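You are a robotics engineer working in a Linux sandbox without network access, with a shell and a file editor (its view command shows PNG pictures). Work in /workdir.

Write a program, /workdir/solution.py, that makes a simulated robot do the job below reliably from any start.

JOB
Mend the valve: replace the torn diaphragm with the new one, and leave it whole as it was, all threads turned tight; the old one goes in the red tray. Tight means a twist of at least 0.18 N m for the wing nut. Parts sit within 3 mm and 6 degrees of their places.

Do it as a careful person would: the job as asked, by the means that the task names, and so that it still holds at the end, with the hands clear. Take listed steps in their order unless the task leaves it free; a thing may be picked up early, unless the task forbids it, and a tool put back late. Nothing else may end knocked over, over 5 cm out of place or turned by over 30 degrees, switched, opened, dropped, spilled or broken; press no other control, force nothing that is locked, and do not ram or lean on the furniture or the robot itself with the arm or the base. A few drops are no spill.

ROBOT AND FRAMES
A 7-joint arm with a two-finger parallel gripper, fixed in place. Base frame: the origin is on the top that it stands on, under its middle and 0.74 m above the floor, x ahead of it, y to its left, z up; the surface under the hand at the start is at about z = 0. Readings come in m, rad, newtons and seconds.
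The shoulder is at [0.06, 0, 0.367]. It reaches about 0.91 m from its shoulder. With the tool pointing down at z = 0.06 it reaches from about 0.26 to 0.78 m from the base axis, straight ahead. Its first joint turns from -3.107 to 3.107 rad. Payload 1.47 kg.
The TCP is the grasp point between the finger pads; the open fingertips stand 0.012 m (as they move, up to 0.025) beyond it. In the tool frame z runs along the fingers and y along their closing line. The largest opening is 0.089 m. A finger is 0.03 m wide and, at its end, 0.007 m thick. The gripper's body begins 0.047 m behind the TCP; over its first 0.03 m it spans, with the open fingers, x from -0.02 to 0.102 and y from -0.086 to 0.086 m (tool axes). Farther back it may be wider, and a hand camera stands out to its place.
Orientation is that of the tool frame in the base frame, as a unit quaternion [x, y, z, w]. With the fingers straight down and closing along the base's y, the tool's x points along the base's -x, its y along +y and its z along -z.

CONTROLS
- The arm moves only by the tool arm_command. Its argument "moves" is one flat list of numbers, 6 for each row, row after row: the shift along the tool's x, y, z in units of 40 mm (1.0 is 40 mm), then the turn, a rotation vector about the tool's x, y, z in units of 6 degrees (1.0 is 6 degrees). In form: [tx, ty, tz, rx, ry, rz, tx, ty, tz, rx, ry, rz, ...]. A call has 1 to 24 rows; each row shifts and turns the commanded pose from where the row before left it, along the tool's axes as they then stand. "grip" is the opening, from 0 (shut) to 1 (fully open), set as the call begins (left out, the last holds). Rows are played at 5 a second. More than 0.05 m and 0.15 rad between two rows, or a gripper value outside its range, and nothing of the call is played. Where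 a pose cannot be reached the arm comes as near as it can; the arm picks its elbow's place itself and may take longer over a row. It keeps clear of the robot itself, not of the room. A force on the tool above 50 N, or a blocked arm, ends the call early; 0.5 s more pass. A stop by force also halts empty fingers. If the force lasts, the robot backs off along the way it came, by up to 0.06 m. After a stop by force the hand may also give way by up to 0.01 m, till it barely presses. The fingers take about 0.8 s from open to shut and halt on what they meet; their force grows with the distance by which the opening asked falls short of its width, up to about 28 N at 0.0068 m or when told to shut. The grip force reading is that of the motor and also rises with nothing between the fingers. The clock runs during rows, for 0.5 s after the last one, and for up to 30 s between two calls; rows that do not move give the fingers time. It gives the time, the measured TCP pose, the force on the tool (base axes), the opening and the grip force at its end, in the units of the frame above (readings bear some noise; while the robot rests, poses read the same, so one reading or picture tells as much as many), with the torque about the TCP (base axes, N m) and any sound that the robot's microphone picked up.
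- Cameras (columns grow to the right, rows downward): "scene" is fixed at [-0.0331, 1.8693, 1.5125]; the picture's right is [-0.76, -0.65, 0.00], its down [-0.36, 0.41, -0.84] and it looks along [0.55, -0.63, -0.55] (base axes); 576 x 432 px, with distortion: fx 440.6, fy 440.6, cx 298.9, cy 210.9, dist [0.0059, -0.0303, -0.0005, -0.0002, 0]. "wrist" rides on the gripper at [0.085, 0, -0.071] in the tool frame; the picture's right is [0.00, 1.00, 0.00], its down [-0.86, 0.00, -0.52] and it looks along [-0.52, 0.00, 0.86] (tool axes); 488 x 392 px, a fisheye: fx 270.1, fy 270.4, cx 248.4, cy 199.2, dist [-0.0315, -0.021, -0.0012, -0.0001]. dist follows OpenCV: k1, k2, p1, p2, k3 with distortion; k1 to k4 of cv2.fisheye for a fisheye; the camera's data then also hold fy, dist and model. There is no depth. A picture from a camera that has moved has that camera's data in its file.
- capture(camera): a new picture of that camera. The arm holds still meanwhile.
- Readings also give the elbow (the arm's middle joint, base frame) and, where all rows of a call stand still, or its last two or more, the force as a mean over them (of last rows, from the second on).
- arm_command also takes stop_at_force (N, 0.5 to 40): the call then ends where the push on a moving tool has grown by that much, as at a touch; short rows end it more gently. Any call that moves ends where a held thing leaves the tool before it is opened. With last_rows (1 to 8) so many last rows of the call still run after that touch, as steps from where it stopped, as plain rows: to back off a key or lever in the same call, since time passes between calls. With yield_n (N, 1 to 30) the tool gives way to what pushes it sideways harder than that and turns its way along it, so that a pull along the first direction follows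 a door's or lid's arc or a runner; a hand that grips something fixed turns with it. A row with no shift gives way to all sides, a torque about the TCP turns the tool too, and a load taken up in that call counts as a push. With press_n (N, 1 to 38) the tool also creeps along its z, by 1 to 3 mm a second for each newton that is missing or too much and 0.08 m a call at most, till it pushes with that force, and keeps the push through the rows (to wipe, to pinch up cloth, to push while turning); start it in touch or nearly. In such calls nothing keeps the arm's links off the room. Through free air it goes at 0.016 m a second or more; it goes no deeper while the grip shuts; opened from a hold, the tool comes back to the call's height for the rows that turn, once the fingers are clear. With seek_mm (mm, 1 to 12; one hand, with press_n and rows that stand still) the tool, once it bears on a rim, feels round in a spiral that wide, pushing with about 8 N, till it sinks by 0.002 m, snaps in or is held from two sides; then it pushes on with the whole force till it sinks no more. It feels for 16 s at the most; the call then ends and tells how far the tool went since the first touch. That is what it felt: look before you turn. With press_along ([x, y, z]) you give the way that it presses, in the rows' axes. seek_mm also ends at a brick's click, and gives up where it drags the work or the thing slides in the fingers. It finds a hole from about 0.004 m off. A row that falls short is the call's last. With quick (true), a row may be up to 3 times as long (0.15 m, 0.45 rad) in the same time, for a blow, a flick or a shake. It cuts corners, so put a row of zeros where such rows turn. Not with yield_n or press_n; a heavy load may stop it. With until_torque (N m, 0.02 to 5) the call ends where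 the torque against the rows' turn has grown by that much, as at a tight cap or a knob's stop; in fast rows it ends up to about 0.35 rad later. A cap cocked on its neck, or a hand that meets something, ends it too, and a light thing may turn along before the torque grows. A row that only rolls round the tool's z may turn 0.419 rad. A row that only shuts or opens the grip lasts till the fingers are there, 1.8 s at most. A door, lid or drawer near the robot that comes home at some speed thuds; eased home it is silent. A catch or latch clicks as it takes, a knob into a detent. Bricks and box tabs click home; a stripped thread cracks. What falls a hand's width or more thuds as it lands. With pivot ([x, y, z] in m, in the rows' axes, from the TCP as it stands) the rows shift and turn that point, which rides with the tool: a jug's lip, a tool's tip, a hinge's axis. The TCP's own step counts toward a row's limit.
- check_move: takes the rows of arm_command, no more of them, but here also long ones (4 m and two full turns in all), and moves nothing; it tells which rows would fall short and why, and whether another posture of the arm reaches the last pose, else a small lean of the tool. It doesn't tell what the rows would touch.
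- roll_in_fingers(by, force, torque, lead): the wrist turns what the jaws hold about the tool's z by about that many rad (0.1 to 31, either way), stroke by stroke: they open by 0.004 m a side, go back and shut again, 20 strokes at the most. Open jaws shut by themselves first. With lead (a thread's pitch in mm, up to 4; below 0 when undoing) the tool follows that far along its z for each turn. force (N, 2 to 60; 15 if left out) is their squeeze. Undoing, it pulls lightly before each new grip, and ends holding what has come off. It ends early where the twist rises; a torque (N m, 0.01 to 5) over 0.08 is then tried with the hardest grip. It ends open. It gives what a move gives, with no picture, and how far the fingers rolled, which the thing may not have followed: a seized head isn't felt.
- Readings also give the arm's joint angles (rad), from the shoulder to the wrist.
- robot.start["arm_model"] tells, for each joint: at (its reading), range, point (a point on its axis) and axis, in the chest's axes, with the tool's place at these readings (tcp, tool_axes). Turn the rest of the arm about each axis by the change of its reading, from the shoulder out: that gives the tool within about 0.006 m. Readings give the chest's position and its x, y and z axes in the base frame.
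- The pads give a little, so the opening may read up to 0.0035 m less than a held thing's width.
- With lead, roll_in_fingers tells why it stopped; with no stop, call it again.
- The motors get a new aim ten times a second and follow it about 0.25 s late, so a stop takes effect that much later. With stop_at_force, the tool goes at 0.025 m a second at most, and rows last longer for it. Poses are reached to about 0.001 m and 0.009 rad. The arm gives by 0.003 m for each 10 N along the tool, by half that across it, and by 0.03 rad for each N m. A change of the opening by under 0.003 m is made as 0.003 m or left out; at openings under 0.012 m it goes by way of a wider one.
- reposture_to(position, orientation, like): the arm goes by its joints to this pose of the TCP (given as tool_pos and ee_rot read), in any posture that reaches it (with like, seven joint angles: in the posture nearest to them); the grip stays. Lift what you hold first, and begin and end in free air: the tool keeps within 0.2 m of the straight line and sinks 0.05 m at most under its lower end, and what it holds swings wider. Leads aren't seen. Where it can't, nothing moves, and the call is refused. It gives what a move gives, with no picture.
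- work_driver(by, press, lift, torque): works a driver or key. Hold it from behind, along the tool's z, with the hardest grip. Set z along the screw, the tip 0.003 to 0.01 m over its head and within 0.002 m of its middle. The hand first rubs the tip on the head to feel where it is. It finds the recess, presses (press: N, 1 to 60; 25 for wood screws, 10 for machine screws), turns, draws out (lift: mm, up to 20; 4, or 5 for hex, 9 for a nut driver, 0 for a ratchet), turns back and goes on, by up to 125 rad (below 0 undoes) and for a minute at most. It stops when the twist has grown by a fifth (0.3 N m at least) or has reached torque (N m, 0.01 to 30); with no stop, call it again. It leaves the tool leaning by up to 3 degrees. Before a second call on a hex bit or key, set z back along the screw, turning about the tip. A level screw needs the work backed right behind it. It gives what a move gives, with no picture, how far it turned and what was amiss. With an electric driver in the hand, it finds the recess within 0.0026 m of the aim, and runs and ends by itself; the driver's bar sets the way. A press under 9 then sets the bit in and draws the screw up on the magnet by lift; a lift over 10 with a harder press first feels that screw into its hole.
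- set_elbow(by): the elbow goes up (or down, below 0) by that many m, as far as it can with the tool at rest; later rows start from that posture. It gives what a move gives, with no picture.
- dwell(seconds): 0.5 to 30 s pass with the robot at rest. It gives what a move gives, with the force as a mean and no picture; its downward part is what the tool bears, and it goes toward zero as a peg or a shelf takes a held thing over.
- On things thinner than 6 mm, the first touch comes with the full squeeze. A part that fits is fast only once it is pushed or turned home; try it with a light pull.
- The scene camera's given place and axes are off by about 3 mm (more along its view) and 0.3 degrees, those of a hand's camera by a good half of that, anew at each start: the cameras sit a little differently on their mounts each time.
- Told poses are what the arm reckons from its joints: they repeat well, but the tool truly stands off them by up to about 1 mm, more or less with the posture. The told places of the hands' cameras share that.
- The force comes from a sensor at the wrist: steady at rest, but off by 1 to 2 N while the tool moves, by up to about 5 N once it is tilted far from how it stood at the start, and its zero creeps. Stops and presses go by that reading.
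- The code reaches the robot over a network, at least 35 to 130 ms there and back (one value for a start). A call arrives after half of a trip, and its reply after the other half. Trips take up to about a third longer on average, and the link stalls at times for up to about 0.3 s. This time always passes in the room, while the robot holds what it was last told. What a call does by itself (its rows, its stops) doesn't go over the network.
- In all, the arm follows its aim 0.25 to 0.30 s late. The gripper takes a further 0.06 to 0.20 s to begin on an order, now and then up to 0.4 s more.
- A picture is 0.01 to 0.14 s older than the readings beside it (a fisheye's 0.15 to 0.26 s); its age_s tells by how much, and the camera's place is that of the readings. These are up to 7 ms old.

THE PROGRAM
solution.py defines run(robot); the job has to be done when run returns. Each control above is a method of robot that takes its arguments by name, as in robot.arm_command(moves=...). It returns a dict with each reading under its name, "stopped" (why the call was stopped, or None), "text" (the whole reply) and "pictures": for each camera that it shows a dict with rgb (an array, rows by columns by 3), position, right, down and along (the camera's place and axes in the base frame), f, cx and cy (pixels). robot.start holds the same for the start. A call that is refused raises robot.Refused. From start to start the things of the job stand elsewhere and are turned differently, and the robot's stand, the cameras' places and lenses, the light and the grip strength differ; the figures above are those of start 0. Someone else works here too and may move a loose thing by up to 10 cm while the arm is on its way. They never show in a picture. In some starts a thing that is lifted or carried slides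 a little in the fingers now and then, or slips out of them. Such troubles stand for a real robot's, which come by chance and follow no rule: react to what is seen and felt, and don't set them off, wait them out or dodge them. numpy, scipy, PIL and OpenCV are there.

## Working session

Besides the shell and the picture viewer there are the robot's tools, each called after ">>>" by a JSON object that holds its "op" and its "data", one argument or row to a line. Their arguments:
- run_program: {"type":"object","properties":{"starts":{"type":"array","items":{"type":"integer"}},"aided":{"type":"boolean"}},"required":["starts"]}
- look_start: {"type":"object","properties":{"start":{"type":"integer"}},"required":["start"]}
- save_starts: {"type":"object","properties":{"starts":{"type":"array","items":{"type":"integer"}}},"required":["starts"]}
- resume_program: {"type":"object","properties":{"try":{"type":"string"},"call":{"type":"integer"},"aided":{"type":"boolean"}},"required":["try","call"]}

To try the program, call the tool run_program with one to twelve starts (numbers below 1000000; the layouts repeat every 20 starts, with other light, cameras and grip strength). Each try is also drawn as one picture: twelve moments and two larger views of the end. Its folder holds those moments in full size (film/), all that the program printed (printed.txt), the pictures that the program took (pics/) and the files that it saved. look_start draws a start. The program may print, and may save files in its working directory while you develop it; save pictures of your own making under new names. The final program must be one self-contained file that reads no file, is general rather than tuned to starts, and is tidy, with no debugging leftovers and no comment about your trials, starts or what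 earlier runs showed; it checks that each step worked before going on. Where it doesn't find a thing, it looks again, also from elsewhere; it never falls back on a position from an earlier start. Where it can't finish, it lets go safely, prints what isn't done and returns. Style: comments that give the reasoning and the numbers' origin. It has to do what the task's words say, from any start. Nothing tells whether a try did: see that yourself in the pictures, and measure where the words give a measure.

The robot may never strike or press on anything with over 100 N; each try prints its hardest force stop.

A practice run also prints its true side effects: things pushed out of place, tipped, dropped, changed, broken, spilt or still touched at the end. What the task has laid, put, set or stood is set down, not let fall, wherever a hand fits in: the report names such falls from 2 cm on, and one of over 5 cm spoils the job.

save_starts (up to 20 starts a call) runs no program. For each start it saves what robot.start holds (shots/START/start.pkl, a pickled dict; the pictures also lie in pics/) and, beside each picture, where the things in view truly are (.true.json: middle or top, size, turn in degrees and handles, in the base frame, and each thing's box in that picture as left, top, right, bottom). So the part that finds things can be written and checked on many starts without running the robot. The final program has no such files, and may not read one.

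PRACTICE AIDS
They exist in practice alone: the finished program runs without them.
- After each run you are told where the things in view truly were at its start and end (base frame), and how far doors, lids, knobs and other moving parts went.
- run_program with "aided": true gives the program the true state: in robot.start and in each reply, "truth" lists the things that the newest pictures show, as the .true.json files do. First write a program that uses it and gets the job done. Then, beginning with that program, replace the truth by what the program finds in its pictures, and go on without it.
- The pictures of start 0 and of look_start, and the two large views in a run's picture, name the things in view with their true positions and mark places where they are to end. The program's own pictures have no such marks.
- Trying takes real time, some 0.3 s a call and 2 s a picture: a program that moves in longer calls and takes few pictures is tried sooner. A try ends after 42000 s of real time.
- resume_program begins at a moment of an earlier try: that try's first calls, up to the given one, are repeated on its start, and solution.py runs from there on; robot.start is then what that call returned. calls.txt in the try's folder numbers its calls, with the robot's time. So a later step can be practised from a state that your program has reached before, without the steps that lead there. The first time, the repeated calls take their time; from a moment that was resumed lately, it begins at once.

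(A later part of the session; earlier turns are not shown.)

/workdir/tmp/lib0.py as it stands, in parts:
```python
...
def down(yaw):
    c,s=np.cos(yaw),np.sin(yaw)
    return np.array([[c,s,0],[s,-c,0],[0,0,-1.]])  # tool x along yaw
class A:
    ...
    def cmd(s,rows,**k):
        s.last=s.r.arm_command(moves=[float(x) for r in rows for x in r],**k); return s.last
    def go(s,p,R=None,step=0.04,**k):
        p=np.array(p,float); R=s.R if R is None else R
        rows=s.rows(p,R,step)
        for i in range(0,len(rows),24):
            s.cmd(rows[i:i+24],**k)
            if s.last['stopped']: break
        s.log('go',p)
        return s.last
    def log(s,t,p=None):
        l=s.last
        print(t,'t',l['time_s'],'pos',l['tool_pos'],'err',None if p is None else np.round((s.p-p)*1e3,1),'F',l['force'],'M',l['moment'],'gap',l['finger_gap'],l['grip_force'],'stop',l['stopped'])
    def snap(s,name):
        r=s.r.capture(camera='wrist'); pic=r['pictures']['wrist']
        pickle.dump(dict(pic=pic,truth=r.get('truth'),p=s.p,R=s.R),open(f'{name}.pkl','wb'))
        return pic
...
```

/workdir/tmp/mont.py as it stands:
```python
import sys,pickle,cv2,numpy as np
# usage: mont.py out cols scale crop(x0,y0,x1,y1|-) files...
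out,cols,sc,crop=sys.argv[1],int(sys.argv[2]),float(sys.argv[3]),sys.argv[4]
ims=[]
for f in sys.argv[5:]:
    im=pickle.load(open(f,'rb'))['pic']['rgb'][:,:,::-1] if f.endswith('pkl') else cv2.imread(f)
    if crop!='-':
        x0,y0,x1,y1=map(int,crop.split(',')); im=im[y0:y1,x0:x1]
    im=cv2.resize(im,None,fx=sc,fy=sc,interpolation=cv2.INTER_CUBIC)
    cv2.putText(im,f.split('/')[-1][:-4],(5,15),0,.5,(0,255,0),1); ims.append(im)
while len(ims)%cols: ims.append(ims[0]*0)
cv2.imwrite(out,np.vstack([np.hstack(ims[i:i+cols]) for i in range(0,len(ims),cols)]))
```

View /workdir/tmp/a.png

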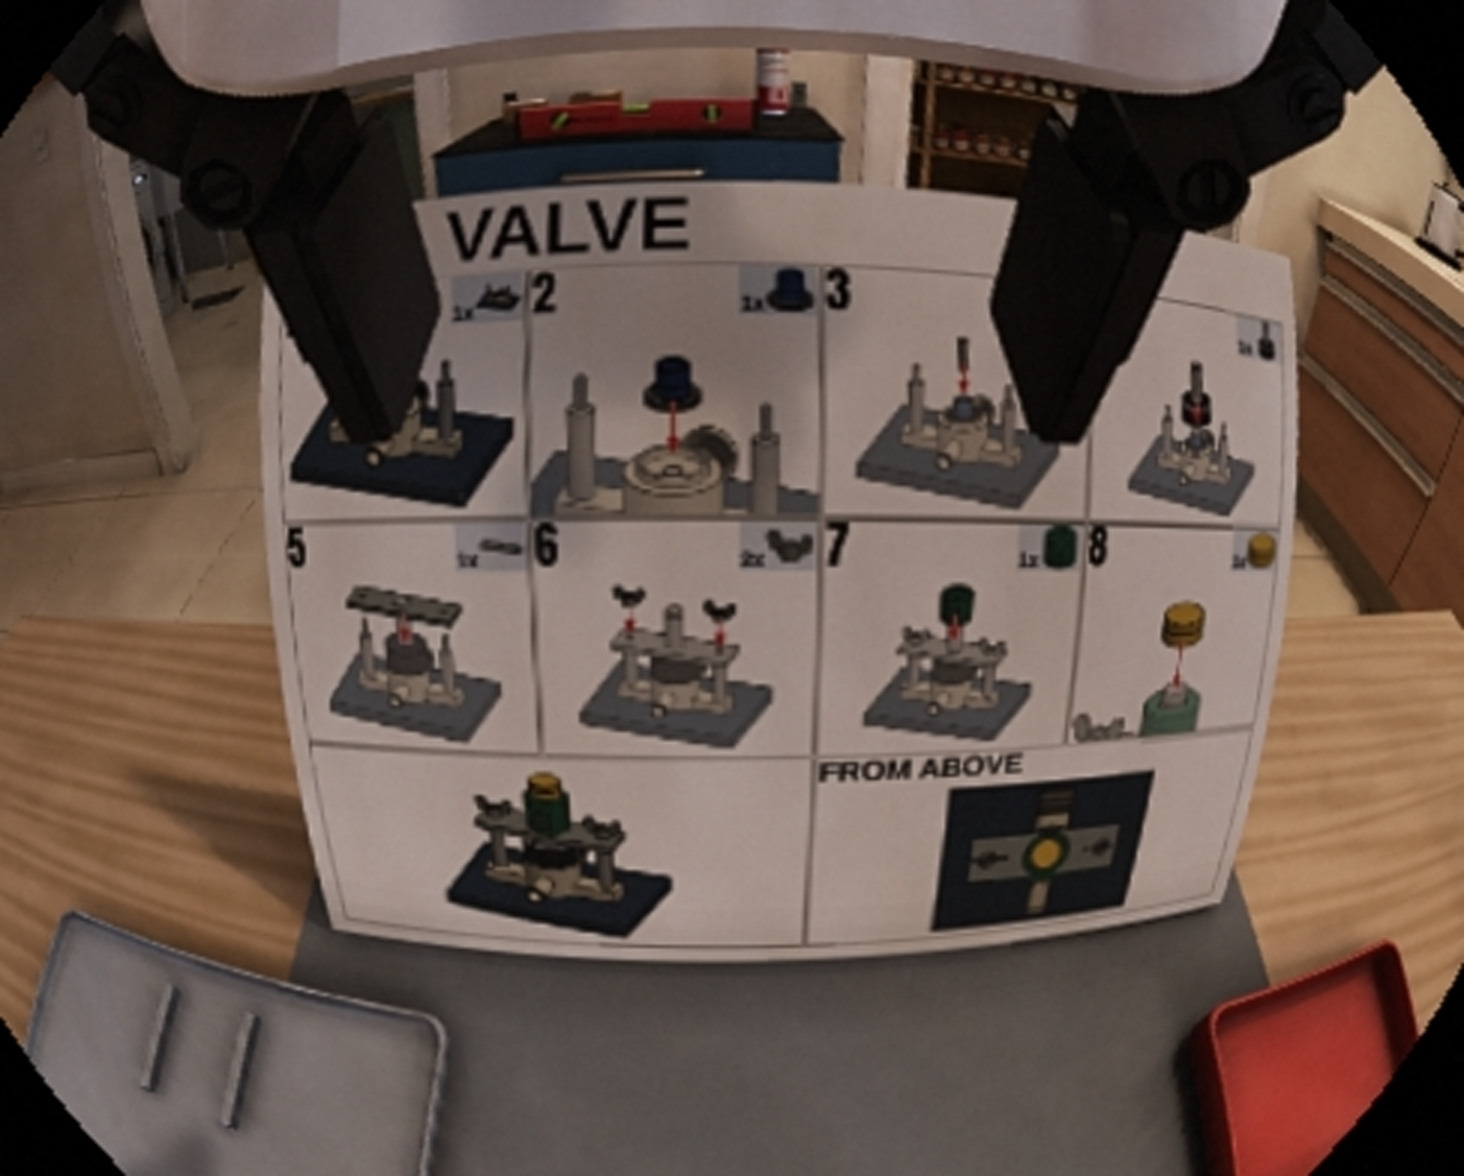

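View /workdir/tmp/b.png

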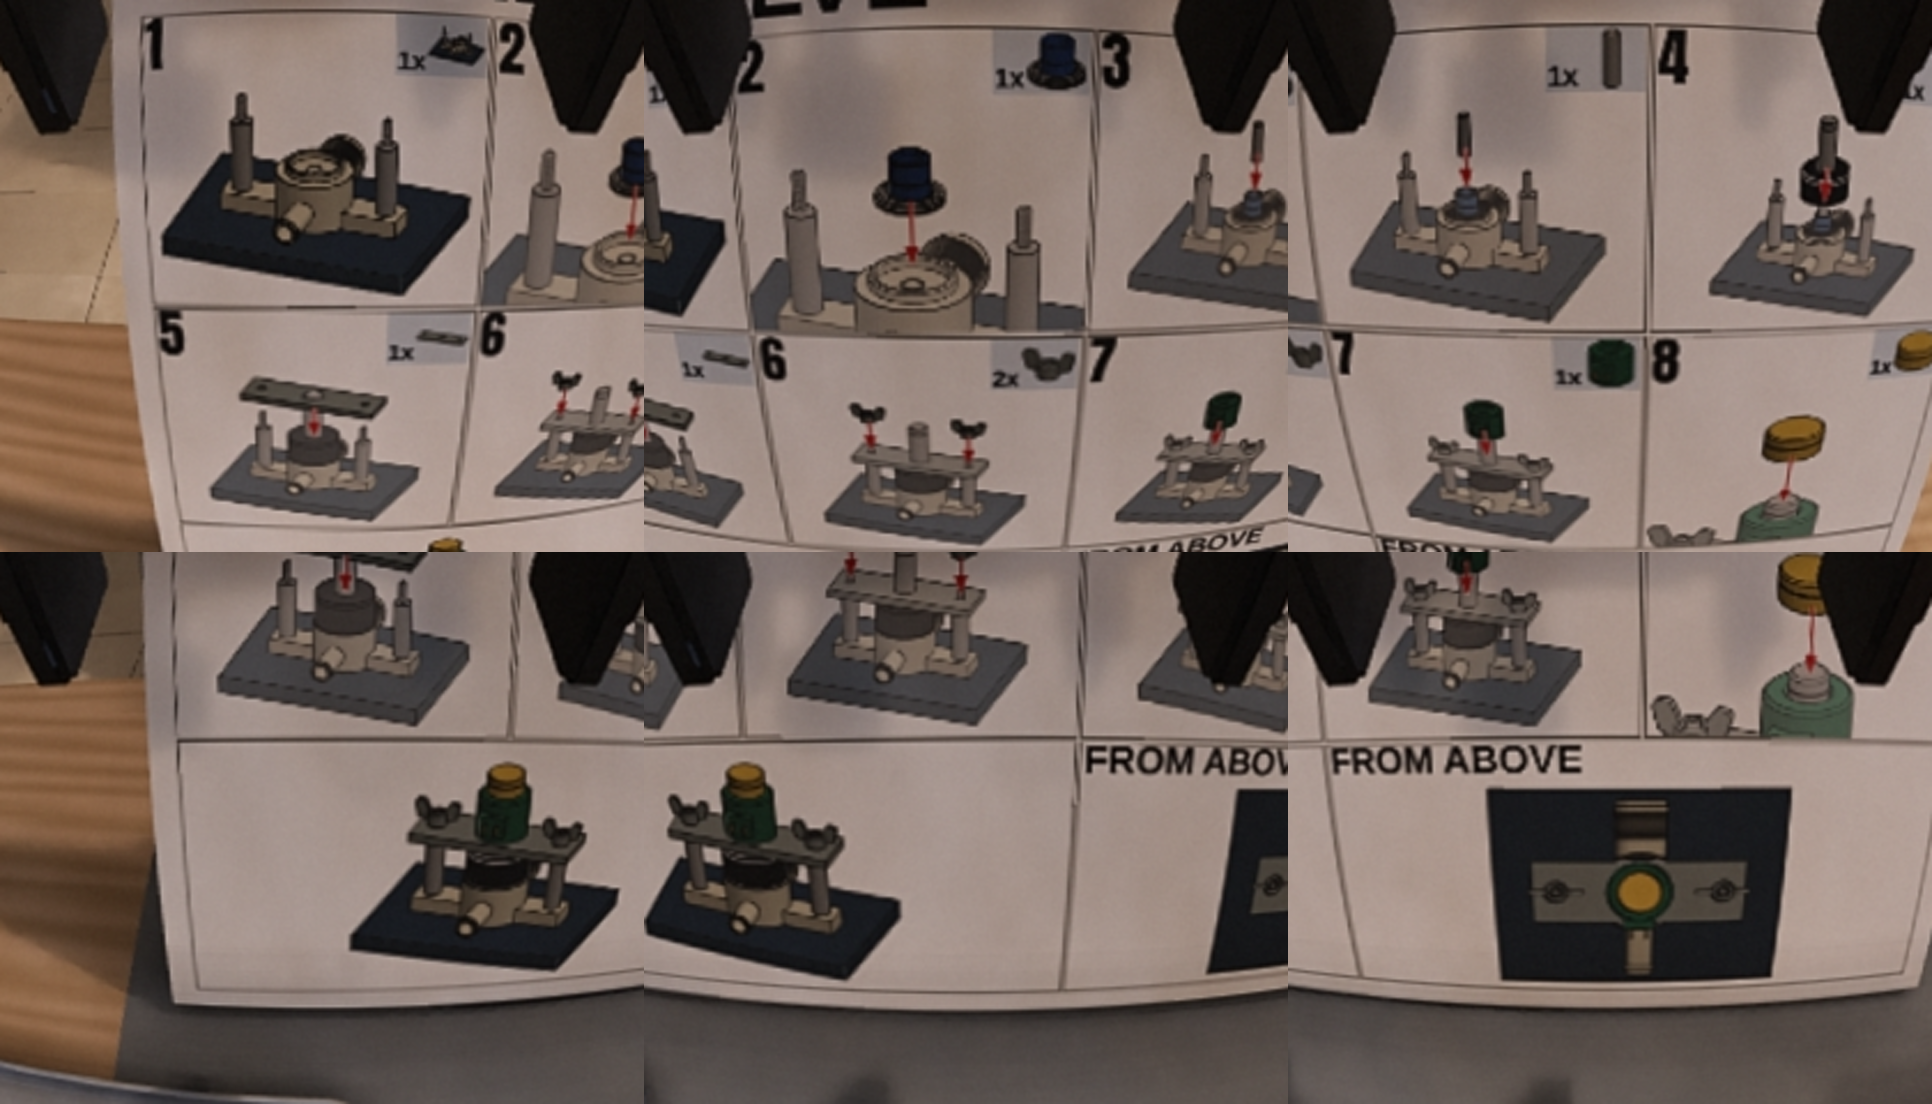

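View /workdir/tmp/c.png

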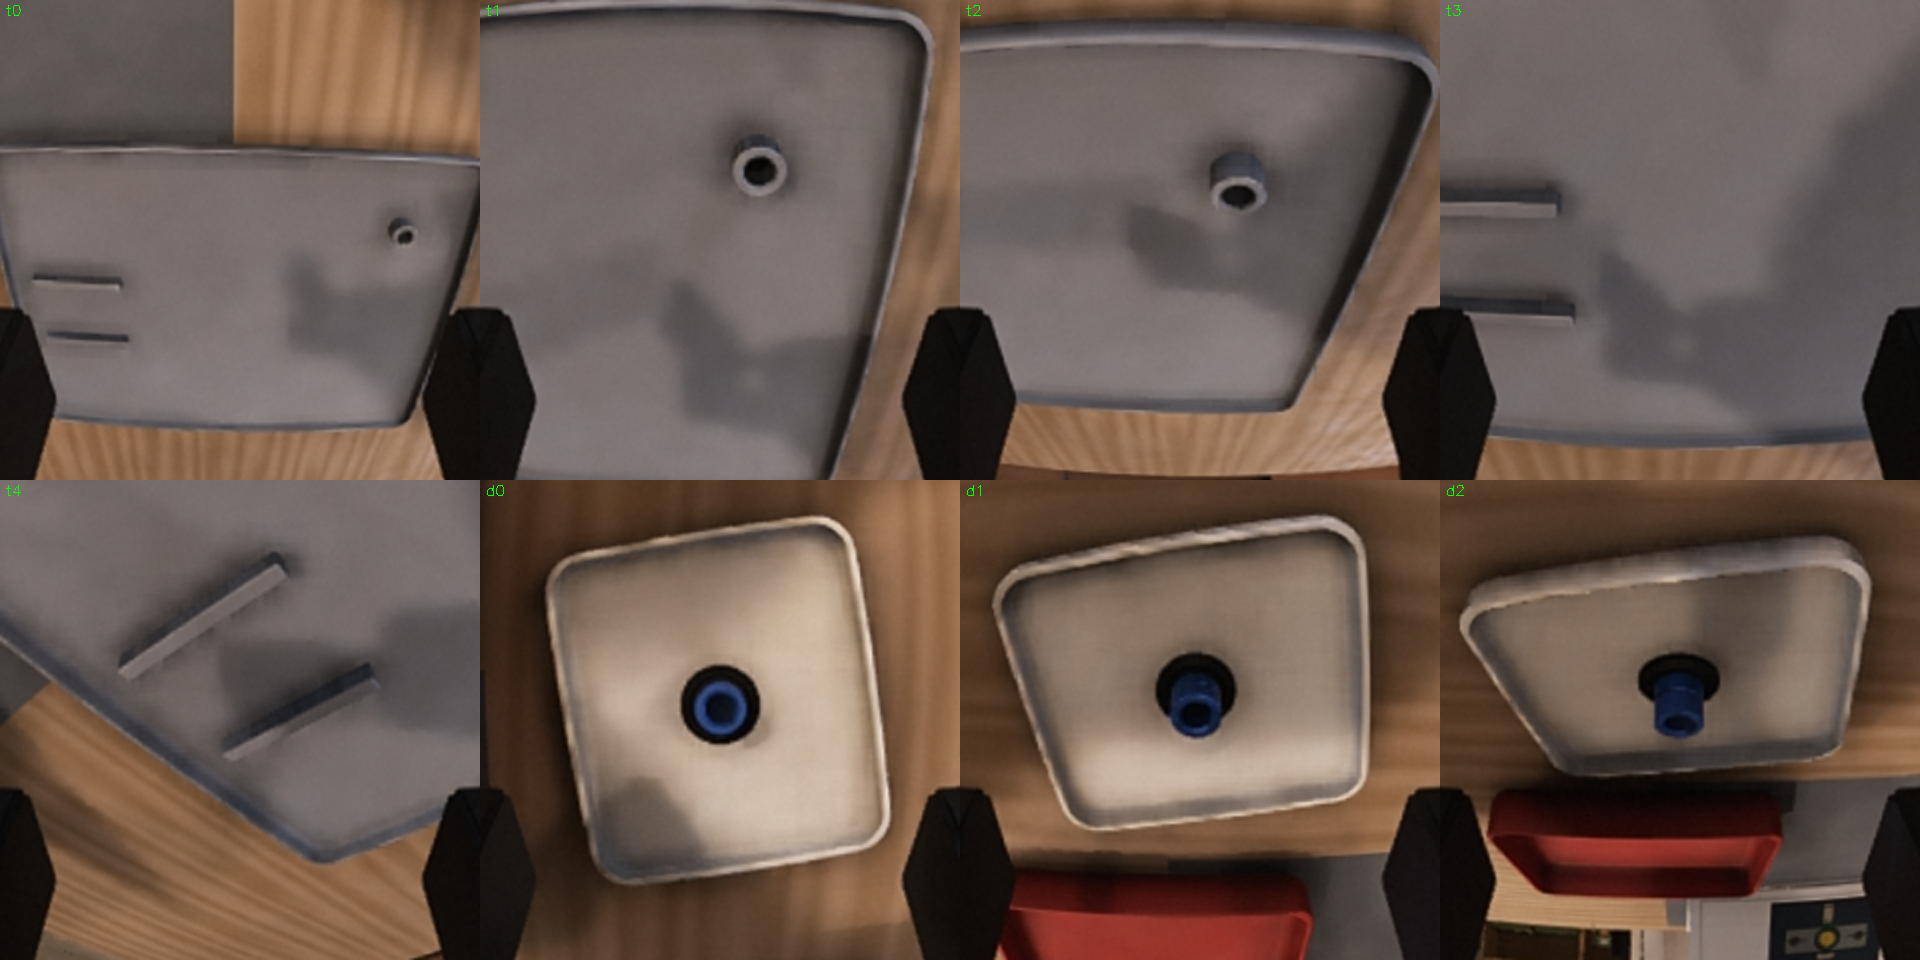

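```bash
cd /workdir
cat > tmp/m.py <<'E'
def run(robot):
    a=A(robot)
    print([t for t in robot.start['truth']][:3])
    r=robot.reposture_to(position=[0.45,0.12,0.2],orientation=list(Rot.from_matrix(down(np.pi/2)).as_quat()),like=[0.25,-0.2,0,1.9,0,1.1,-1.3]); a.last=r; print(r['text'])
    a.go([0.45,0.12,0.06],down(np.pi/2))
    for i in range(3):
        a.cmd([[0]*6]); a.log('zero'); print(a.last['ee_rot'])
    for i in range(6):
        a.cmd([[0.2/40,0,0,0,0,0]]); a.log('x.2')
    for i in range(4):
        a.cmd([[-0.5/40,0,0,0,0,0]]); a.log('x-.5')
    for i in range(4):
        a.cmd([[0,0.3/40,0,0,0,0]]); a.log('y.3')
    for i in range(4):
        a.go([0.45,0.12,0.06],down(np.pi/2)); print(a.last['ee_rot'])
    for g in [1,0.6,0.45,0.3,0.15,0.0]:
        a.go([0.45,0.12,0.033],down(np.pi/2),grip=g)
        a.cmd([[0]*6]*4); a.snap('g%d'%(g*100))
        a.cmd([[0,0,0.025,0,0,0]]*24,stop_at_force=3); a.log('touch %g'%g); 
        if g==1: print(a.last['text'])
        a.cmd([[0]*6]*2); a.log('still')
        a.go([0.45,0.12,0.033],down(np.pi/2))
    print(a.last['text'])
E
cat tmp/lib0.py tmp/m.py > solution.py
```

```text
(no output)
```

>>> {"op": "run_program", "data": {
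  "starts": [17],
  "aided": true
}}

```text
start 17: the program ran to its end; ended at 68 s after 59 calls; force stops 0; side effects: none; picture: runs/005_start17/film.png
truly, at the start (base frame, m): fill valve body middle [0.501, -0.045, 0.043], turned -168.0 degrees; new diaphragm middle [0.312, -0.067, 0.013], turned -171.0 degrees; valve bonnet middle [0.501, -0.045, 0.079], turned -168.0 degrees; clamp bracket middle [0.501, -0.045, 0.072], turned -168.0 degrees; solenoid coil middle [0.5, -0.04, 0.09], turned -168.0 degrees; wing nut middle [0.543, -0.035, 0.083], turned -168.0 degrees; wing nut middle [0.459, -0.054, 0.083], turned -168.0 degrees; coil cap middle [0.501, -0.045, 0.112], turned -168.0 degrees; scrap top [0.29, -0.215, 0.004], turned 180.0 degrees; white spares tray middle [0.312, -0.067, 0.006], turned -171.0 degrees
truly, at the end (base frame, m): fill valve body middle [0.501, -0.045, 0.043], turned -168.0 degrees; valve bonnet middle [0.501, -0.045, 0.079], turned -168.0 degrees; clamp bracket middle [0.501, -0.045, 0.072], turned -168.0 degrees; solenoid coil middle [0.5, -0.04, 0.09], turned -168.0 degrees; white spares tray middle [0.312, -0.067, 0.006], turned -171.0 degrees; dishwasher sump middle [0.56, 0.06, -0.157], turned 0.0 degrees; teal t-shirt middle [0.153, 0.102, -0.15], its own corners (two of the hem, then the upper outer ends) [[0.183, 0.118, -0.172], [0.156, 0.121, -0.18], [0.083, 0.18, -0.18], [0.193, 0.007, -0.179]], the middle of its top edge [0.112, 0.08, -0.179], 21% lying open; white washing tub middle [0.154, 0.101, -0.15], turned 8.0 degrees; first lead tray middle [0.496, 0.118, -0.329], turned 3.0 degrees; red tray middle [0.29, -0.215, 0.013], turned 180.0 degrees; orange harness lead middle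 [0.462, 0.224, -0.328]; grey work tray middle [0.798, -0.151, 0.008], turned 178.0 degrees
e F [-0.1, 0.2, 0.3] M [0.0, -0.03, 0.0] gap 0.04 0.1 stop None
go t 45.9 pos [0.4488, 0.1199, 0.0332] err [-1.2 -0.1  0.2] F [-0.5, 0.4, -0.1] M [-0.03, -0.07, 0.01] gap 0.04 0.0 stop None
go t 47.2 pos [0.4503, 0.1204, 0.033] err [0.3 0.4 0. ] F [-0.4, -0.1, 0.0] M [0.01, -0.05, 0.0] gap 0.0266 0.0 stop None
touch 0.3 t 51.4 pos [0.4507, 0.1199, 0.025] err None F [0.1, 0.2, 0.4] M [-0.02, 0.01, 0.0] gap 0.0266 0.1 stop stopped in row 10: the force on the tool changed by as much as was asked; the commanded pose now lies on the row's line, as far along as the tool got
still t 52.4 pos [0.4506, 0.1199, 0.025] err None F [0.2, 0.2, 0.3] M [-0.02, 0.01, -0.01] gap 0.0266 0.1 stop None
go t 53.2 pos [0.4495, 0.1201, 0.0335] err [-0.5  0.1  0.5] F [0.1, 0.4, -0.2] M [-0.04, 0.01, -0.01] gap 0.0266 0.0 stop None
go t 54.6 pos [0.4498, 0.12, 0.0325] err [-0.2  0.  -0.5] F [-0.3, 0.2, -0.2] M [-0.02, -0.04, 0.0] gap 0.013 0.0 stop None
touch 0.15 t 58.7 pos [0.4503, 0.1199, 0.025] err None F [-0.3, 0.1, 0.4] M [-0.02, -0.03, 0.02] gap 0.013 0.0 stop stopped in row 10: the force on the tool changed by as much as was asked; the commanded pose now lies on the row's line, as far along as the tool got
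still t 59.7 pos [0.4503, 0.1199, 0.025] err None F [-0.3, 0.1, 0.4] M [-0.02, -0.03, 0.02] gap 0.013 0.0 stop None
go t 60.5 pos [0.4497, 0.1199, 0.0328] err [-0.3 -0.1 -0.2] F [0.0, 0.1, -0.2] M [-0.01, -0.01, 0.01] gap 0.013 0.0 stop None
go t 61.9 pos [0.4501, 0.1202, 0.0339] err [0.1 0.2 0.9] F [-0.1, 0.2, 0.0] M [-0.02, -0.03, 0.01] gap 0.0 22.3 stop None
touch 0 t 66.2 pos [0.4506, 0.1201, 0.0244] err None F [-0.2, 0.0, 0.5] M [0.0, 0.0, 0.0] gap 0.0 22.4 stop stopped in row 11: the force on the tool changed by as much as was asked; the commanded pose now lies on the row's line, as far along as the tool got
still t 67.2 pos [0.4506, 0.1201, 0.0244] err None F [-0.2, 0.0, 0.3] M [0.0, -0.02, 0.0] gap 0.0 22.7 stop None
go t 68.0 pos [0.4498, 0.1198, 0.033] err [-0.2 -0.2  0. ] F [-0.3, 0.2, -0.1] M [-0.02, -0.04, 0.0] gap 0.0 22.6 stop None
time_s: 68.0
tool_pos: [0.4498, 0.1198, 0.033]
ee_rot: [0.707, 0.708, -0.002, 0.002]
force: [-0.3, 0.2, -0.1]
moment: [-0.02, -0.04, 0.0]
finger_gap: 0.0
grip_force: 22.6
joint angles: [0.353, 0.499, -0.04, 2.436, 0.068, 0.208, -1.321]
elbow: [0.236, 0.0621, 0.5992]
joints allow a turn about the tool's z of: [5.236, -2.618]
chest position: [-0.0001, -0.0002, 0.3671]
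chest axes: [[1.0, 0.0, 0.0], [0.0, 1.0, 0.0], [0.0, 0.0, 1.0]]
```

```bash
cd /workdir; cat $(ls -d runs/* | tail -1)/printed.txt | grep -v "^go" | cut -c1-200 | head -90
```

```text
[{'name': 'fill valve body', 'centre': [0.501, -0.045, 0.043], 'size': [0.15, 0.11, 0.085], 'yaw': -168.0, 'tilt': 0, 'foot_top_z': [0.0, 0.085]}, {'name': 'new diaphragm', 'centre': [0.312, -0.067, 0
time_s: 2.1
tool_pos: [0.4501, 0.1198, 0.1995]
ee_rot: [0.706, 0.708, -0.001, 0.0]
force: [-0.1, 0.0, 0.2]
moment: [0.01, -0.04, 0.01]
finger_gap: 0.0889
grip_force: 0.0
joint angles: [0.426, 0.005, -0.127, 2.442, -0.002, 0.698, -1.272]
elbow: [0.1108, 0.0161, 0.66]
chest position: [-0.0001, -0.0002, 0.3671]
chest axes: [[1.0, 0.0, 0.0], [0.0, 1.0, 0.0], [0.0, 0.0, 1.0]]
zero t 4.4 pos [0.4496, 0.1206, 0.0603] err None F [0.0, 0.0, 0.1] M [0.01, -0.01, 0.01] gap 0.0889 0.0 stop None
[0.709, 0.705, 0.001, 0.0]
zero t 5.2 pos [0.4497, 0.1206, 0.0603] err None F [0.0, 0.0, 0.1] M [0.01, -0.01, 0.01] gap 0.0889 0.2 stop None
[0.709, 0.705, 0.001, 0.0]
zero t 6.0 pos [0.4497, 0.1206, 0.0603] err None F [0.0, 0.0, 0.2] M [0.0, -0.01, 0.01] gap 0.0889 0.1 stop None
[0.709, 0.705, 0.001, 0.0]
x.2 t 6.8 pos [0.4497, 0.1206, 0.0603] err None F [-0.1, 0.1, 0.2] M [-0.02, -0.03, 0.01] gap 0.0889 0.0 stop None
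x.2 t 7.6 pos [0.4497, 0.1206, 0.0603] err None F [-0.1, 0.0, 0.3] M [0.0, -0.02, 0.01] gap 0.0889 0.1 stop None
x.2 t 8.4 pos [0.4507, 0.121, 0.0602] err None F [-0.1, 0.1, 0.1] M [-0.01, -0.03, 0.01] gap 0.0889 0.0 stop None
x.2 t 9.2 pos [0.4505, 0.1209, 0.0601] err None F [-0.1, 0.1, 0.2] M [-0.01, -0.02, 0.01] gap 0.0889 0.0 stop None
x.2 t 10.0 pos [0.4505, 0.1209, 0.0601] err None F [-0.1, 0.1, 0.1] M [-0.01, -0.02, 0.01] gap 0.0889 0.1 stop None
x.2 t 10.8 pos [0.4501, 0.122, 0.0602] err None F [-0.1, -0.1, 0.1] M [0.01, -0.02, 0.0] gap 0.0889 0.1 stop None
x-.5 t 11.7 pos [0.4503, 0.121, 0.06] err None F [0.0, -0.1, -0.1] M [0.01, -0.01, 0.01] gap 0.0889 0.1 stop None
x-.5 t 12.5 pos [0.4503, 0.121, 0.0599] err None F [-0.1, 0.0, 0.0] M [0.0, -0.03, 0.0] gap 0.0889 0.0 stop None
x-.5 t 13.3 pos [0.4493, 0.1205, 0.0601] err None F [-0.1, 0.0, 0.0] M [0.0, -0.02, 0.01] gap 0.0889 0.0 stop None
x-.5 t 14.1 pos [0.4503, 0.1198, 0.0601] err None F [-0.1, -0.2, -0.2] M [0.03, -0.02, 0.01] gap 0.0889 0.0 stop None
y.3 t 14.9 pos [0.4502, 0.1199, 0.0601] err None F [-0.1, -0.1, -0.2] M [0.01, -0.02, 0.01] gap 0.0889 0.1 stop None
y.3 t 15.7 pos [0.4502, 0.1199, 0.0601] err None F [-0.1, -0.2, -0.1] M [0.02, -0.01, 0.02] gap 0.0889 0.0 stop None
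y.3 t 16.5 pos [0.4515, 0.1191, 0.0601] err None F [0.0, 0.0, -0.3] M [-0.01, 0.01, 0.02] gap 0.0889 0.1 stop None
y.3 t 17.3 pos [0.4514, 0.1191, 0.06] err None F [0.0, 0.0, -0.4] M [-0.01, 0.0, 0.01] gap 0.0889 0.1 stop None
[0.706, 0.708, 0.001, 0.0]
[0.706, 0.708, 0.001, 0.0]
[0.709, 0.705, -0.003, -0.001]
[0.706, 0.708, 0.001, 0.0]
touch 1 t 28.4 pos [0.4499, 0.1206, 0.0122] err None F [-0.1, 0.2, 0.9] M [-0.02, 0.0, 0.01] gap 0.0889 0.0 stop stopped in row 24: the force on the tool changed by as much as was asked; the commanded
time_s: 28.4
tool_pos: [0.4499, 0.1206, 0.0122]
ee_rot: [0.706, 0.708, 0.001, 0.001]
force: [-0.1, 0.2, 0.9]
moment: [-0.02, 0.0, 0.01]
finger_gap: 0.0889
grip_force: 0.0
joint angles: [0.347, 0.571, -0.03, 2.416, 0.103, 0.155, -1.353]
elbow: [0.2511, 0.0669, 0.585]
joints allow a turn about the tool's z of: [5.236, -2.618]
chest position: [-0.0001, -0.0002, 0.3671]
chest axes: [[1.0, 0.0, 0.0], [0.0, 1.0, 0.0], [0.0, 0.0, 1.0]]
stopped in row 24: the force on the tool changed by as much as was asked; the commanded pose now lies on the row's line, as far along as the tool got
still t 29.4 pos [0.4499, 0.1206, 0.0122] err None F [0.1, 0.2, 0.6] M [-0.02, -0.01, 0.01] gap 0.0889 0.0 stop None
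touch 0.6 t 36.4 pos [0.4504, 0.1202, 0.0224] err None F [0.1, -0.2, 0.2] M [0.02, 0.01, 0.01] gap 0.0529 0.1 stop stopped in row 13: the force on the tool changed by as much as was asked; the command
still t 37.5 pos [0.4504, 0.1202, 0.0224] err None F [0.1, -0.1, 0.3] M [0.04, 0.02, 0.01] gap 0.0529 0.1 stop None
touch 0.45 t 44.0 pos [0.4509, 0.1203, 0.0241] err None F [-0.2, 0.3, 0.2] M [-0.01, -0.04, 0.0] gap 0.04 0.1 stop stopped in row 12: the force on the tool changed by as much as was asked; the command
still t 45.0 pos [0.4509, 0.1202, 0.0241] err None F [-0.1, 0.2, 0.3] M [0.0, -0.03, 0.0] gap 0.04 0.1 stop None
touch 0.3 t 51.4 pos [0.4507, 0.1199, 0.025] err None F [0.1, 0.2, 0.4] M [-0.02, 0.01, 0.0] gap 0.0266 0.1 stop stopped in row 10: the force on the tool changed by as much as was asked; the commanded
still t 52.4 pos [0.4506, 0.1199, 0.025] err None F [0.2, 0.2, 0.3] M [-0.02, 0.01, -0.01] gap 0.0266 0.1 stop None
touch 0.15 t 58.7 pos [0.4503, 0.1199, 0.025] err None F [-0.3, 0.1, 0.4] M [-0.02, -0.03, 0.02] gap 0.013 0.0 stop stopped in row 10: the force on the tool changed by as much as was asked; the comman
still t 59.7 pos [0.4503, 0.1199, 0.025] err None F [-0.3, 0.1, 0.4] M [-0.02, -0.03, 0.02] gap 0.013 0.0 stop None
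touch 0 t 66.2 pos [0.4506, 0.1201, 0.0244] err None F [-0.2, 0.0, 0.5] M [0.0, 0.0, 0.0] gap 0.0 22.4 stop stopped in row 11: the force on the tool changed by as much as was asked; the commanded pose
still t 67.2 pos [0.4506, 0.1201, 0.0244] err None F [-0.2, 0.0, 0.3] M [0.0, -0.02, 0.0] gap 0.0 22.7 stop None
time_s: 68.0
tool_pos: [0.4498, 0.1198, 0.033]
ee_rot: [0.707, 0.708, -0.002, 0.002]
force: [-0.3, 0.2, -0.1]
moment: [-0.02, -0.04, 0.0]
finger_gap: 0.0
grip_force: 22.6
joint angles: [0.353, 0.499, -0.04, 2.436, 0.068, 0.208, -1.321]
elbow: [0.236, 0.0621, 0.5992]
joints allow a turn about the tool's z of: [5.236, -2.618]
chest position: [-0.0001, -0.0002, 0.3671]
chest axes: [[1.0, 0.0, 0.0], [0.0, 1.0, 0.0], [0.0, 0.0, 1.0]]
```

```bash
cd /workdir
cat > tmp/lib1.py <<'E'
import numpy as np, cv2, pickle
from scipy.spatial.transform import Rotation as Rot
np.set_printoptions(precision=4,suppress=True,linewidth=200)
CAM=np.array([0.085,0,-0.071])
def down(yaw):
    c,s=np.cos(yaw),np.sin(yaw)
    return np.array([[c,s,0],[s,-c,0],[0,0,-1.]])  # tool x along yaw
class A:
    def __init__(s,robot):
        s.r=robot; s.last=robot.start; s.cp=s.p; s.cR=s.R
    @property
    def p(s): return np.array(s.last['tool_pos'])
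    @property
    def R(s): return Rot.from_quat(s.last['ee_rot']).as_matrix()
    @property
    def yaw(s): return np.arctan2(s.cR[1,0],s.cR[0,0])
    def sync(s): s.cp=s.p; s.cR=s.R
    def cmd(s,rows,**k):
        s.last=s.r.arm_command(moves=[float(x) for r in rows for x in r],**k); return s.last
    def go(s,p,R=None,step=0.04,ang=0.14,tag='go',**k):
        p=np.array(p,float); R=s.cR if R is None else R
        p0,R0=s.cp,s.cR
        rv=Rot.from_matrix(R0.T@R).as_rotvec()
        n=max(1,int(np.ceil(max(np.linalg.norm(p-p0)/step,np.linalg.norm(rv)/ang))))
        rows=[list((R0@Rot.from_rotvec(rv*i/n).as_matrix()).T@(p-p0)/n/0.04)+list(rv/n/np.radians(6)) for i in range(n)]
        s.cp,s.cR=p,R
        for i in range(0,len(rows),24):
            s.cmd(rows[i:i+24],**k)
            if s.last['stopped']:
                d=p-p0; t=np.dot(s.p-p0,d)/max(np.dot(d,d),1e-12); s.cp=p0+t*d
                if np.linalg.norm(rv)>0.02: s.sync()
                break
        if tag: s.log(tag,p)
        return s.last
    def settle(s,p,R=None,tol=0.0004):
        p=np.array(p,float); R=s.cR if R is None else R
        s.go(p,R,tag=None)
        for i in range(6):
            e=p-s.p
            if np.linalg.norm(e[:2])<tol: break
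            s.go(s.cp+0.7*e,tag=None)
        s.log('settle%d'%i,p)
    def z(s,z,**k): return s.go([s.cp[0],s.cp[1],z],**k)
    def grip(s,w,n=4):
        s.cmd([[0]*6]*n,grip=float(w/0.0888)); s.log('grip %.3f'%w)
    def post(s,p,R,q7):
        p=np.array(p,float)
        s.last=s.r.reposture_to(position=list(map(float,p)),orientation=list(Rot.from_matrix(R).as_quat()),like=[float(np.arctan2(p[1],p[0]-.06)),0.2,0,2.2,0,0.7,q7]); s.cp,s.cR=p,R; s.log('post',p)
    def log(s,t,p=None):
        l=s.last
        print(t,'t',l['time_s'],'p',l['tool_pos'],'' if p is None else np.round((s.p-p)*1e3,1),'yaw %.1f'%np.degrees(np.arctan2(s.R[1,0],s.R[0,0])),'q7',l['joint angles'][6],'F',l['force'],'M',l['moment'],'gap',l['finger_gap'],l['grip_force'],(l['stopped'] or '')[:70],l.get('sound',''),l.get('sounds',''))
    def snap(s,name):
        r=s.r.capture(camera='wrist'); pic=r['pictures']['wrist']; s.truth=r.get('truth')
        pickle.dump(dict(pic=pic,truth=r.get('truth'),p=s.p,R=s.R),open(f'{name}.pkl','wb'))
        return pic
    def tr(s,*names):
        s.snap('last')
        for t in s.truth:
            if any(n in t['name'] for n in names): print('   T',t['name'],t.get('centre'),t['size'],t.get('yaw'),t.get('tilt'),t.get('foot_top_z'),{k:v for k,v in t.items() if k not in('name','centre','size','yaw','tilt','foot_top_z','box')})
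    def view(s,target,dist,az,el):
        az,el=np.radians(az),np.radians(el)
        R=down(az)@Rot.from_rotvec([0,-(np.radians(58.8)-el),0]).as_matrix()
        al=R@np.array([-0.5183,0,0.8552])
        c=np.array(target)-al*dist
        return c-R@CAM,R
V=np.array([0.501,-0.0447,0]); psi=np.radians(-167.6); U=np.array([np.cos(psi),np.sin(psi),0]); W=np.array([np.sin(psi),-np.cos(psi),0]); Z=np.array([0,0,1.])
E
cat > tmp/m.py <<'E'
def run(robot):
    a=A(robot)
    R=down(psi-np.pi/2)
    a.post(V+Z*0.22,R,-1.5)
    a.go(V+Z*0.16,grip=0.5); a.snap('a0')
    a.settle(V+Z*0.1325); a.snap('a1')
    a.grip(0); a.snap('a2')
    for i in range(6):
        a.z(a.cp[2]+0.002,step=0.001)
    print(a.last['text'])
    a.z(0.17); a.tr('cap','coil'); a.snap('a3')
    a.go([0.42,0.12,0.17]); a.z(0.045); a.z(0.02,step=0.002,stop_at_force=3); a.snap('a4'); a.grip(0.045); a.z(0.17); a.tr('cap')
    a.go(V+Z*0.16,grip=0.6); a.snap('b0')
    a.settle(V+Z*0.118); a.grip(0); a.snap('b1')
    for i in range(3):
        a.z(a.cp[2]+0.003,step=0.001)
    a.z(0.18,step=0.01); a.tr('coil'); a.snap('b2')
    a.go([0.49,0.12,0.18]); a.z(0.055); a.z(0.03,step=0.002,stop_at_force=3); a.grip(0.055); a.z(0.18); a.tr('coil')
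    a.go(V+Z*0.18,grip=1)
    for i,(az,el) in enumerate([(102,85),(102,60),(102,35)]):
        p,R=a.view(V+U*0.043+Z*0.09,0.15,az,el); a.go(p,R); a.snap('c%d'%i)
    a.go(V+Z*0.18,down(psi-np.pi/2))
E
cat tmp/lib1.py tmp/m.py > solution.py
```

```text
(no output)
```

>>> {"op": "run_program", "data": {
  "starts": [17],
  "aided": true
}}

```text
start 17: the program ran to its end; ended at 60 s after 57 calls; force stops 0; side effects: none; picture: runs/006_start17/film.png
truly, at the start (base frame, m): fill valve body middle [0.501, -0.045, 0.043], turned -168.0 degrees; new diaphragm middle [0.312, -0.067, 0.013], turned -171.0 degrees; valve bonnet middle [0.501, -0.045, 0.079], turned -168.0 degrees; clamp bracket middle [0.501, -0.045, 0.072], turned -168.0 degrees; solenoid coil middle [0.5, -0.04, 0.09], turned -168.0 degrees; wing nut middle [0.543, -0.035, 0.083], turned -168.0 degrees; wing nut middle [0.459, -0.054, 0.083], turned -168.0 degrees; coil cap middle [0.501, -0.045, 0.112], turned -168.0 degrees; scrap top [0.29, -0.215, 0.004], turned 180.0 degrees; white spares tray middle [0.312, -0.067, 0.006], turned -171.0 degrees
truly, at the end (base frame, m): fill valve body middle [0.501, -0.045, 0.043], turned -168.0 degrees; new diaphragm middle [0.312, -0.067, 0.013], turned -171.0 degrees; valve bonnet middle [0.501, -0.045, 0.079], turned -168.0 degrees; clamp bracket middle [0.501, -0.045, 0.072], turned -168.0 degrees; solenoid coil middle [0.489, 0.124, 0.015], turned -168.0 degrees; wing nut middle [0.543, -0.035, 0.083], turned -168.0 degrees; wing nut middle [0.459, -0.054, 0.083], turned -168.0 degrees; coil cap middle [0.42, 0.12, 0.006], turned -168.0 degrees; scrap top [0.29, -0.215, 0.004], turned 180.0 degrees; white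 spares tray middle [0.312, -0.067, 0.006], turned -171.0 degrees; red tray middle [0.29, -0.215, 0.013], turned 180.0 degrees; grey work tray middle [0.798, -0.151, 0.008], turned 178.0 degrees; dishwasher sump middle [0.56, 0.06, -0.157], turned 0.0 degrees; valve leaflet middle [0.53, -0.43, 0.133], turned 180.0 degrees
1177] [-0.3 -0.3 -0.3] yaw 102.5 q7 -1.754 F [-0.2, -0.1, 0.0] M [0.01, -0.03, 0.02] gap 0.0529 0.1   
grip 0.000 t 36.9 p [0.5007, -0.045, 0.1177]  yaw 102.5 q7 -1.754 F [-0.3, -0.2, 0.2] M [0.02, -0.03, 0.02] gap 0.0338 27.7   
go t 38.4 p [0.5011, -0.0444, 0.1212] [ 0.2 -0.3  0.1] yaw 102.5 q7 -1.758 F [-0.1, 0.0, -0.8] M [0.01, -0.02, 0.01] gap 0.0338 27.9   
go t 39.8 p [0.501, -0.0444, 0.1241] [ 0.1 -0.3  0. ] yaw 102.5 q7 -1.761 F [-0.1, 0.0, -0.8] M [0.0, -0.03, 0.0] gap 0.0338 27.7   
go t 41.0 p [0.5009, -0.0445, 0.1272] [-0.  -0.4  0.1] yaw 102.5 q7 -1.765 F [-0.1, 0.0, -0.9] M [0.0, -0.03, 0.0] gap 0.0338 27.7   
go t 42.9 p [0.5007, -0.0443, 0.18] [-0.2 -0.2  0. ] yaw 102.5 q7 -1.829 F [-0.2, -0.1, -0.8] M [0.02, -0.02, 0.0] gap 0.0338 28.2   
   T solenoid coil [0.5, -0.039, 0.152] [0.034, 0.044, 0.03] -168.0 0 [0.137, 0.167] {}
   T coil cap [0.42, 0.12, 0.006] [0.024, 0.024, 0.012] -168.0 0 [0.0, 0.012] {}
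go t 44.7 p [0.4899, 0.1192, 0.1807] [-0.1 -0.8  0.7] yaw 102.5 q7 -1.426 F [-0.2, -0.2, -0.4] M [0.02, -0.05, 0.01] gap 0.0338 27.6   
go t 46.1 p [0.4907, 0.1192, 0.0555] [ 0.7 -0.8  0.5] yaw 102.5 q7 -1.225 F [-0.4, 0.6, -0.6] M [-0.09, -0.06, 0.0] gap 0.0338 27.7   
go t 48.4 p [0.4901, 0.119, 0.0427] [ 0.1 -1.  12.7] yaw 102.5 q7 -1.21 F [-0.6, 0.3, 0.3] M [-0.04, -0.08, 0.01] gap 0.0338 27.6 stopped in row 9: the force on the tool changed by as much as was aske  
grip 0.055 t 50.2 p [0.4902, 0.119, 0.0427]  yaw 102.5 q7 -1.21 F [-0.3, 0.4, 0.0] M [-0.06, -0.06, 0.01] gap 0.0551 0.1   
go t 51.8 p [0.4893, 0.1194, 0.1804] [-0.7 -0.6  0.4] yaw 102.5 q7 -1.422 F [-0.3, 0.1, 0.0] M [0.0, -0.04, 0.0] gap 0.0551 0.1   
   T solenoid coil [0.489, 0.124, 0.015] [0.034, 0.044, 0.03] -168.0 0 [0.0, 0.03] {}
   T coil cap [0.42, 0.12, 0.006] [0.024, 0.024, 0.012] -168.0 0 [0.0, 0.012] {}
go t 53.5 p [0.5009, -0.0456, 0.1794] [-0.1 -0.9 -0.6] yaw 102.5 q7 -1.834 F [-0.5, 0.0, -0.1] M [0.0, -0.07, 0.0] gap 0.0889 0.1   
go t 55.0 p [0.4659, -0.0854, 0.1385] [ 0.3 -0.4  0.3] yaw 102.2 q7 -2.414 F [-0.6, 0.0, 1.2] M [-0.07, -0.1, -0.04] gap 0.0889 0.1   
go t 56.6 p [0.4602, -0.0626, 0.1466] [-0.6 -0.4 -0.5] yaw 101.8 q7 -1.911 F [-0.2, 0.2, 0.2] M [-0.03, -0.03, 0.01] gap 0.0889 0.1   
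go t 58.1 p [0.4558, -0.0385, 0.1456] [ 0.2 -0.7  0.3] yaw 101.8 q7 -1.0 F [0.2, 0.3, -0.8] M [-0.08, 0.0, 0.0] gap 0.0889 0.0   
go t 59.5 p [0.5013, -0.0448, 0.1796] [ 0.3 -0.1 -0.4] yaw 102.3 q7 -1.834 F [-0.4, -0.1, 0.1] M [0.03, -0.07, 0.02] gap 0.0889 0.0
```

```bash
cd /workdir; D=$(ls -d runs/* | tail -1); head -42 $D/printed.txt | cut -c1-170; python3 tmp/mont.py tmp/a.png 4 2 130,90,370,330 $D/{a1,a2,a3,b0,b2,c0,c1,c2}.pkl
```

```text
post t 2.6 p [0.501, -0.0445, 0.2199] [ 0.   0.2 -0.1] yaw 102.5 q7 -1.874 F [-0.3, 0.0, 0.1] M [0.0, -0.06, 0.0] gap 0.0889 0.0   
go t 4.2 p [0.5009, -0.0448, 0.1599] [-0.1 -0.1 -0.1] yaw 102.6 q7 -1.834 F [0.0, -0.1, 0.3] M [0.0, -0.02, 0.02] gap 0.0443 0.1   
settle3 t 7.5 p [0.5008, -0.0445, 0.1327] [-0.2  0.2  0.2] yaw 102.6 q7 -1.81 F [-0.1, 0.2, -0.1] M [-0.02, -0.02, 0.01] gap 0.0443 0.0   
grip 0.000 t 9.4 p [0.5006, -0.0445, 0.1324]  yaw 102.6 q7 -1.81 F [-0.5, 0.0, 0.0] M [-0.02, -0.01, 0.0] gap 0.0241 27.6   
go t 10.7 p [0.5006, -0.0445, 0.1324] [-0.3  0.1 -2.2] yaw 102.6 q7 -1.81 F [1.8, -0.1, -5.6] M [-0.03, -0.07, 0.01] gap 0.0241 28.0   
go t 11.9 p [0.5013, -0.0447, 0.1366] [ 0.4 -0.1  0. ] yaw 102.6 q7 -1.813 F [0.0, 0.0, 0.0] M [0.01, -0.01, 0.0] gap 0.0241 27.3   
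go t 13.1 p [0.5008, -0.0445, 0.1387] [-0.1  0.1  0.1] yaw 102.6 q7 -1.815 F [0.0, 0.1, 0.1] M [-0.03, 0.0, 0.0] gap 0.0241 28.0   
go t 14.3 p [0.5009, -0.0448, 0.1408] [-0.  -0.2  0.2] yaw 102.6 q7 -1.817 F [-0.2, 0.2, 0.0] M [-0.03, -0.04, 0.01] gap 0.0241 27.7   
go t 15.6 p [0.501, -0.0448, 0.1429] [ 0.1 -0.2  0.3] yaw 102.6 q7 -1.819 F [-0.2, 0.2, -0.1] M [-0.01, -0.03, 0.01] gap 0.0241 27.9   
go t 16.8 p [0.5011, -0.0449, 0.1448] [ 0.2 -0.3  0.2] yaw 102.6 q7 -1.822 F [0.0, 0.1, -0.4] M [-0.01, 0.0, 0.02] gap 0.0241 27.0   
time_s: 16.8
tool_pos: [0.5011, -0.0449, 0.1448]
ee_rot: [0.625, 0.78, 0.0, -0.001]
force: [0.0, 0.1, -0.4]
moment: [-0.01, 0.0, 0.02]
finger_gap: 0.0241
grip_force: 27.0
joint angles: [-0.333, 0.241, 0.227, 2.342, -0.098, 0.569, -1.822]
elbow: [0.177, -0.028, 0.639]
joints allow a turn about the tool's z of: [5.585, -1.92]
chest position: [-0.0001, -0.0002, 0.3671]
chest axes: [[1.0, 0.0, 0.0], [0.0, 1.0, 0.0], [0.0, 0.0, 1.0]]
go t 17.6 p [0.5009, -0.0444, 0.1712] [-0.   0.2  1.2] yaw 102.6 q7 -1.843 F [-0.1, 0.2, 0.3] M [-0.02, -0.01, 0.0] gap 0.0241 27.9   
   T solenoid coil [0.5, -0.04, 0.09] [0.034, 0.044, 0.03] -168.0 0 [0.075, 0.105] {}
   T coil cap [0.501, -0.045, 0.151] [0.024, 0.024, 0.012] -168.0 0 [0.145, 0.157] {}
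go t 19.4 p [0.42, 0.12, 0.171] [0. 0. 1.] yaw 102.6 q7 -1.477 F [0.0, -0.3, -0.1] M [0.06, 0.0, 0.02] gap 0.0241 28.0   
go t 20.8 p [0.4209, 0.1204, 0.0455] [0.9 0.4 0.5] yaw 102.6 q7 -1.129 F [-0.2, -0.4, -0.2] M [0.07, -0.03, 0.01] gap 0.0241 28.0   
go t 23.9 p [0.4201, 0.1195, 0.0265] [ 0.1 -0.5  6.5] yaw 102.6 q7 -1.094 F [-0.2, 0.1, 0.5] M [0.0, -0.01, 0.01] gap 0.0241 27.5 stopped in row 13: the force on the tool
grip 0.045 t 25.8 p [0.4202, 0.1196, 0.0265]  yaw 102.6 q7 -1.094 F [0.0, 0.1, 0.2] M [0.0, -0.01, 0.01] gap 0.0446 0.1   
go t 27.2 p [0.4191, 0.1197, 0.1696] [-0.9 -0.3 -0.4] yaw 102.6 q7 -1.478 F [0.1, 0.0, 0.0] M [-0.01, 0.03, 0.01] gap 0.0446 0.1   
   T coil cap [0.42, 0.12, 0.006] [0.024, 0.024, 0.012] -168.0 0 [0.0, 0.012] {}
go t 29.1 p [0.5011, -0.0451, 0.1598] [ 0.1 -0.4 -0.2] yaw 102.5 q7 -1.808 F [-0.2, 0.0, 0.0] M [0.02, -0.05, 0.0] gap 0.0529 0.0   
settle5 t 35.1 p [0.5007, -0.045, 0.1177] [-0.3 -0.3 -0.3] yaw 102.5 q7 -1.754 F [-0.2, -0.1, 0.0] M [0.01, -0.03, 0.02] gap 0.0529 0.1   
grip 0.000 t 36.9 p [0.5007, -0.045, 0.1177]  yaw 102.5 q7 -1.754 F [-0.3, -0.2, 0.2] M [0.02, -0.03, 0.02] gap 0.0338 27.7   
go t 38.4 p [0.5011, -0.0444, 0.1212] [ 0.2 -0.3  0.1] yaw 102.5 q7 -1.758 F [-0.1, 0.0, -0.8] M [0.01, -0.02, 0.01] gap 0.0338 27.9   
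go t 39.8 p [0.501, -0.0444, 0.1241] [ 0.1 -0.3  0. ] yaw 102.5 q7 -1.761 F [-0.1, 0.0, -0.8] M [0.0, -0.03, 0.0] gap 0.0338 27.7   
go t 41.0 p [0.5009, -0.0445, 0.1272] [-0.  -0.4  0.1] yaw 102.5 q7 -1.765 F [-0.1, 0.0, -0.9] M [0.0, -0.03, 0.0] gap 0.0338 27.7   
go t 42.9 p [0.5007, -0.0443, 0.18] [-0.2 -0.2  0. ] yaw 102.5 q7 -1.829 F [-0.2, -0.1, -0.8] M [0.02, -0.02, 0.0] gap 0.0338 28.2   
   T solenoid coil [0.5, -0.039, 0.152] [0.034, 0.044, 0.03] -168.0 0 [0.137, 0.167] {}
   T coil cap [0.42, 0.12, 0.006] [0.024, 0.024, 0.012] -168.0 0 [0.0, 0.012] {}
go t 44.7 p [0.4899, 0.1192, 0.1807] [-0.1 -0.8  0.7] yaw 102.5 q7 -1.426 F [-0.2, -0.2, -0.4] M [0.02, -0.05, 0.01] gap 0.0338 27.6   
go t 46.1 p [0.4907, 0.1192, 0.0555] [ 0.7 -0.8  0.5] yaw 102.5 q7 -1.225 F [-0.4, 0.6, -0.6] M [-0.09, -0.06, 0.0] gap 0.0338 27.7   
```

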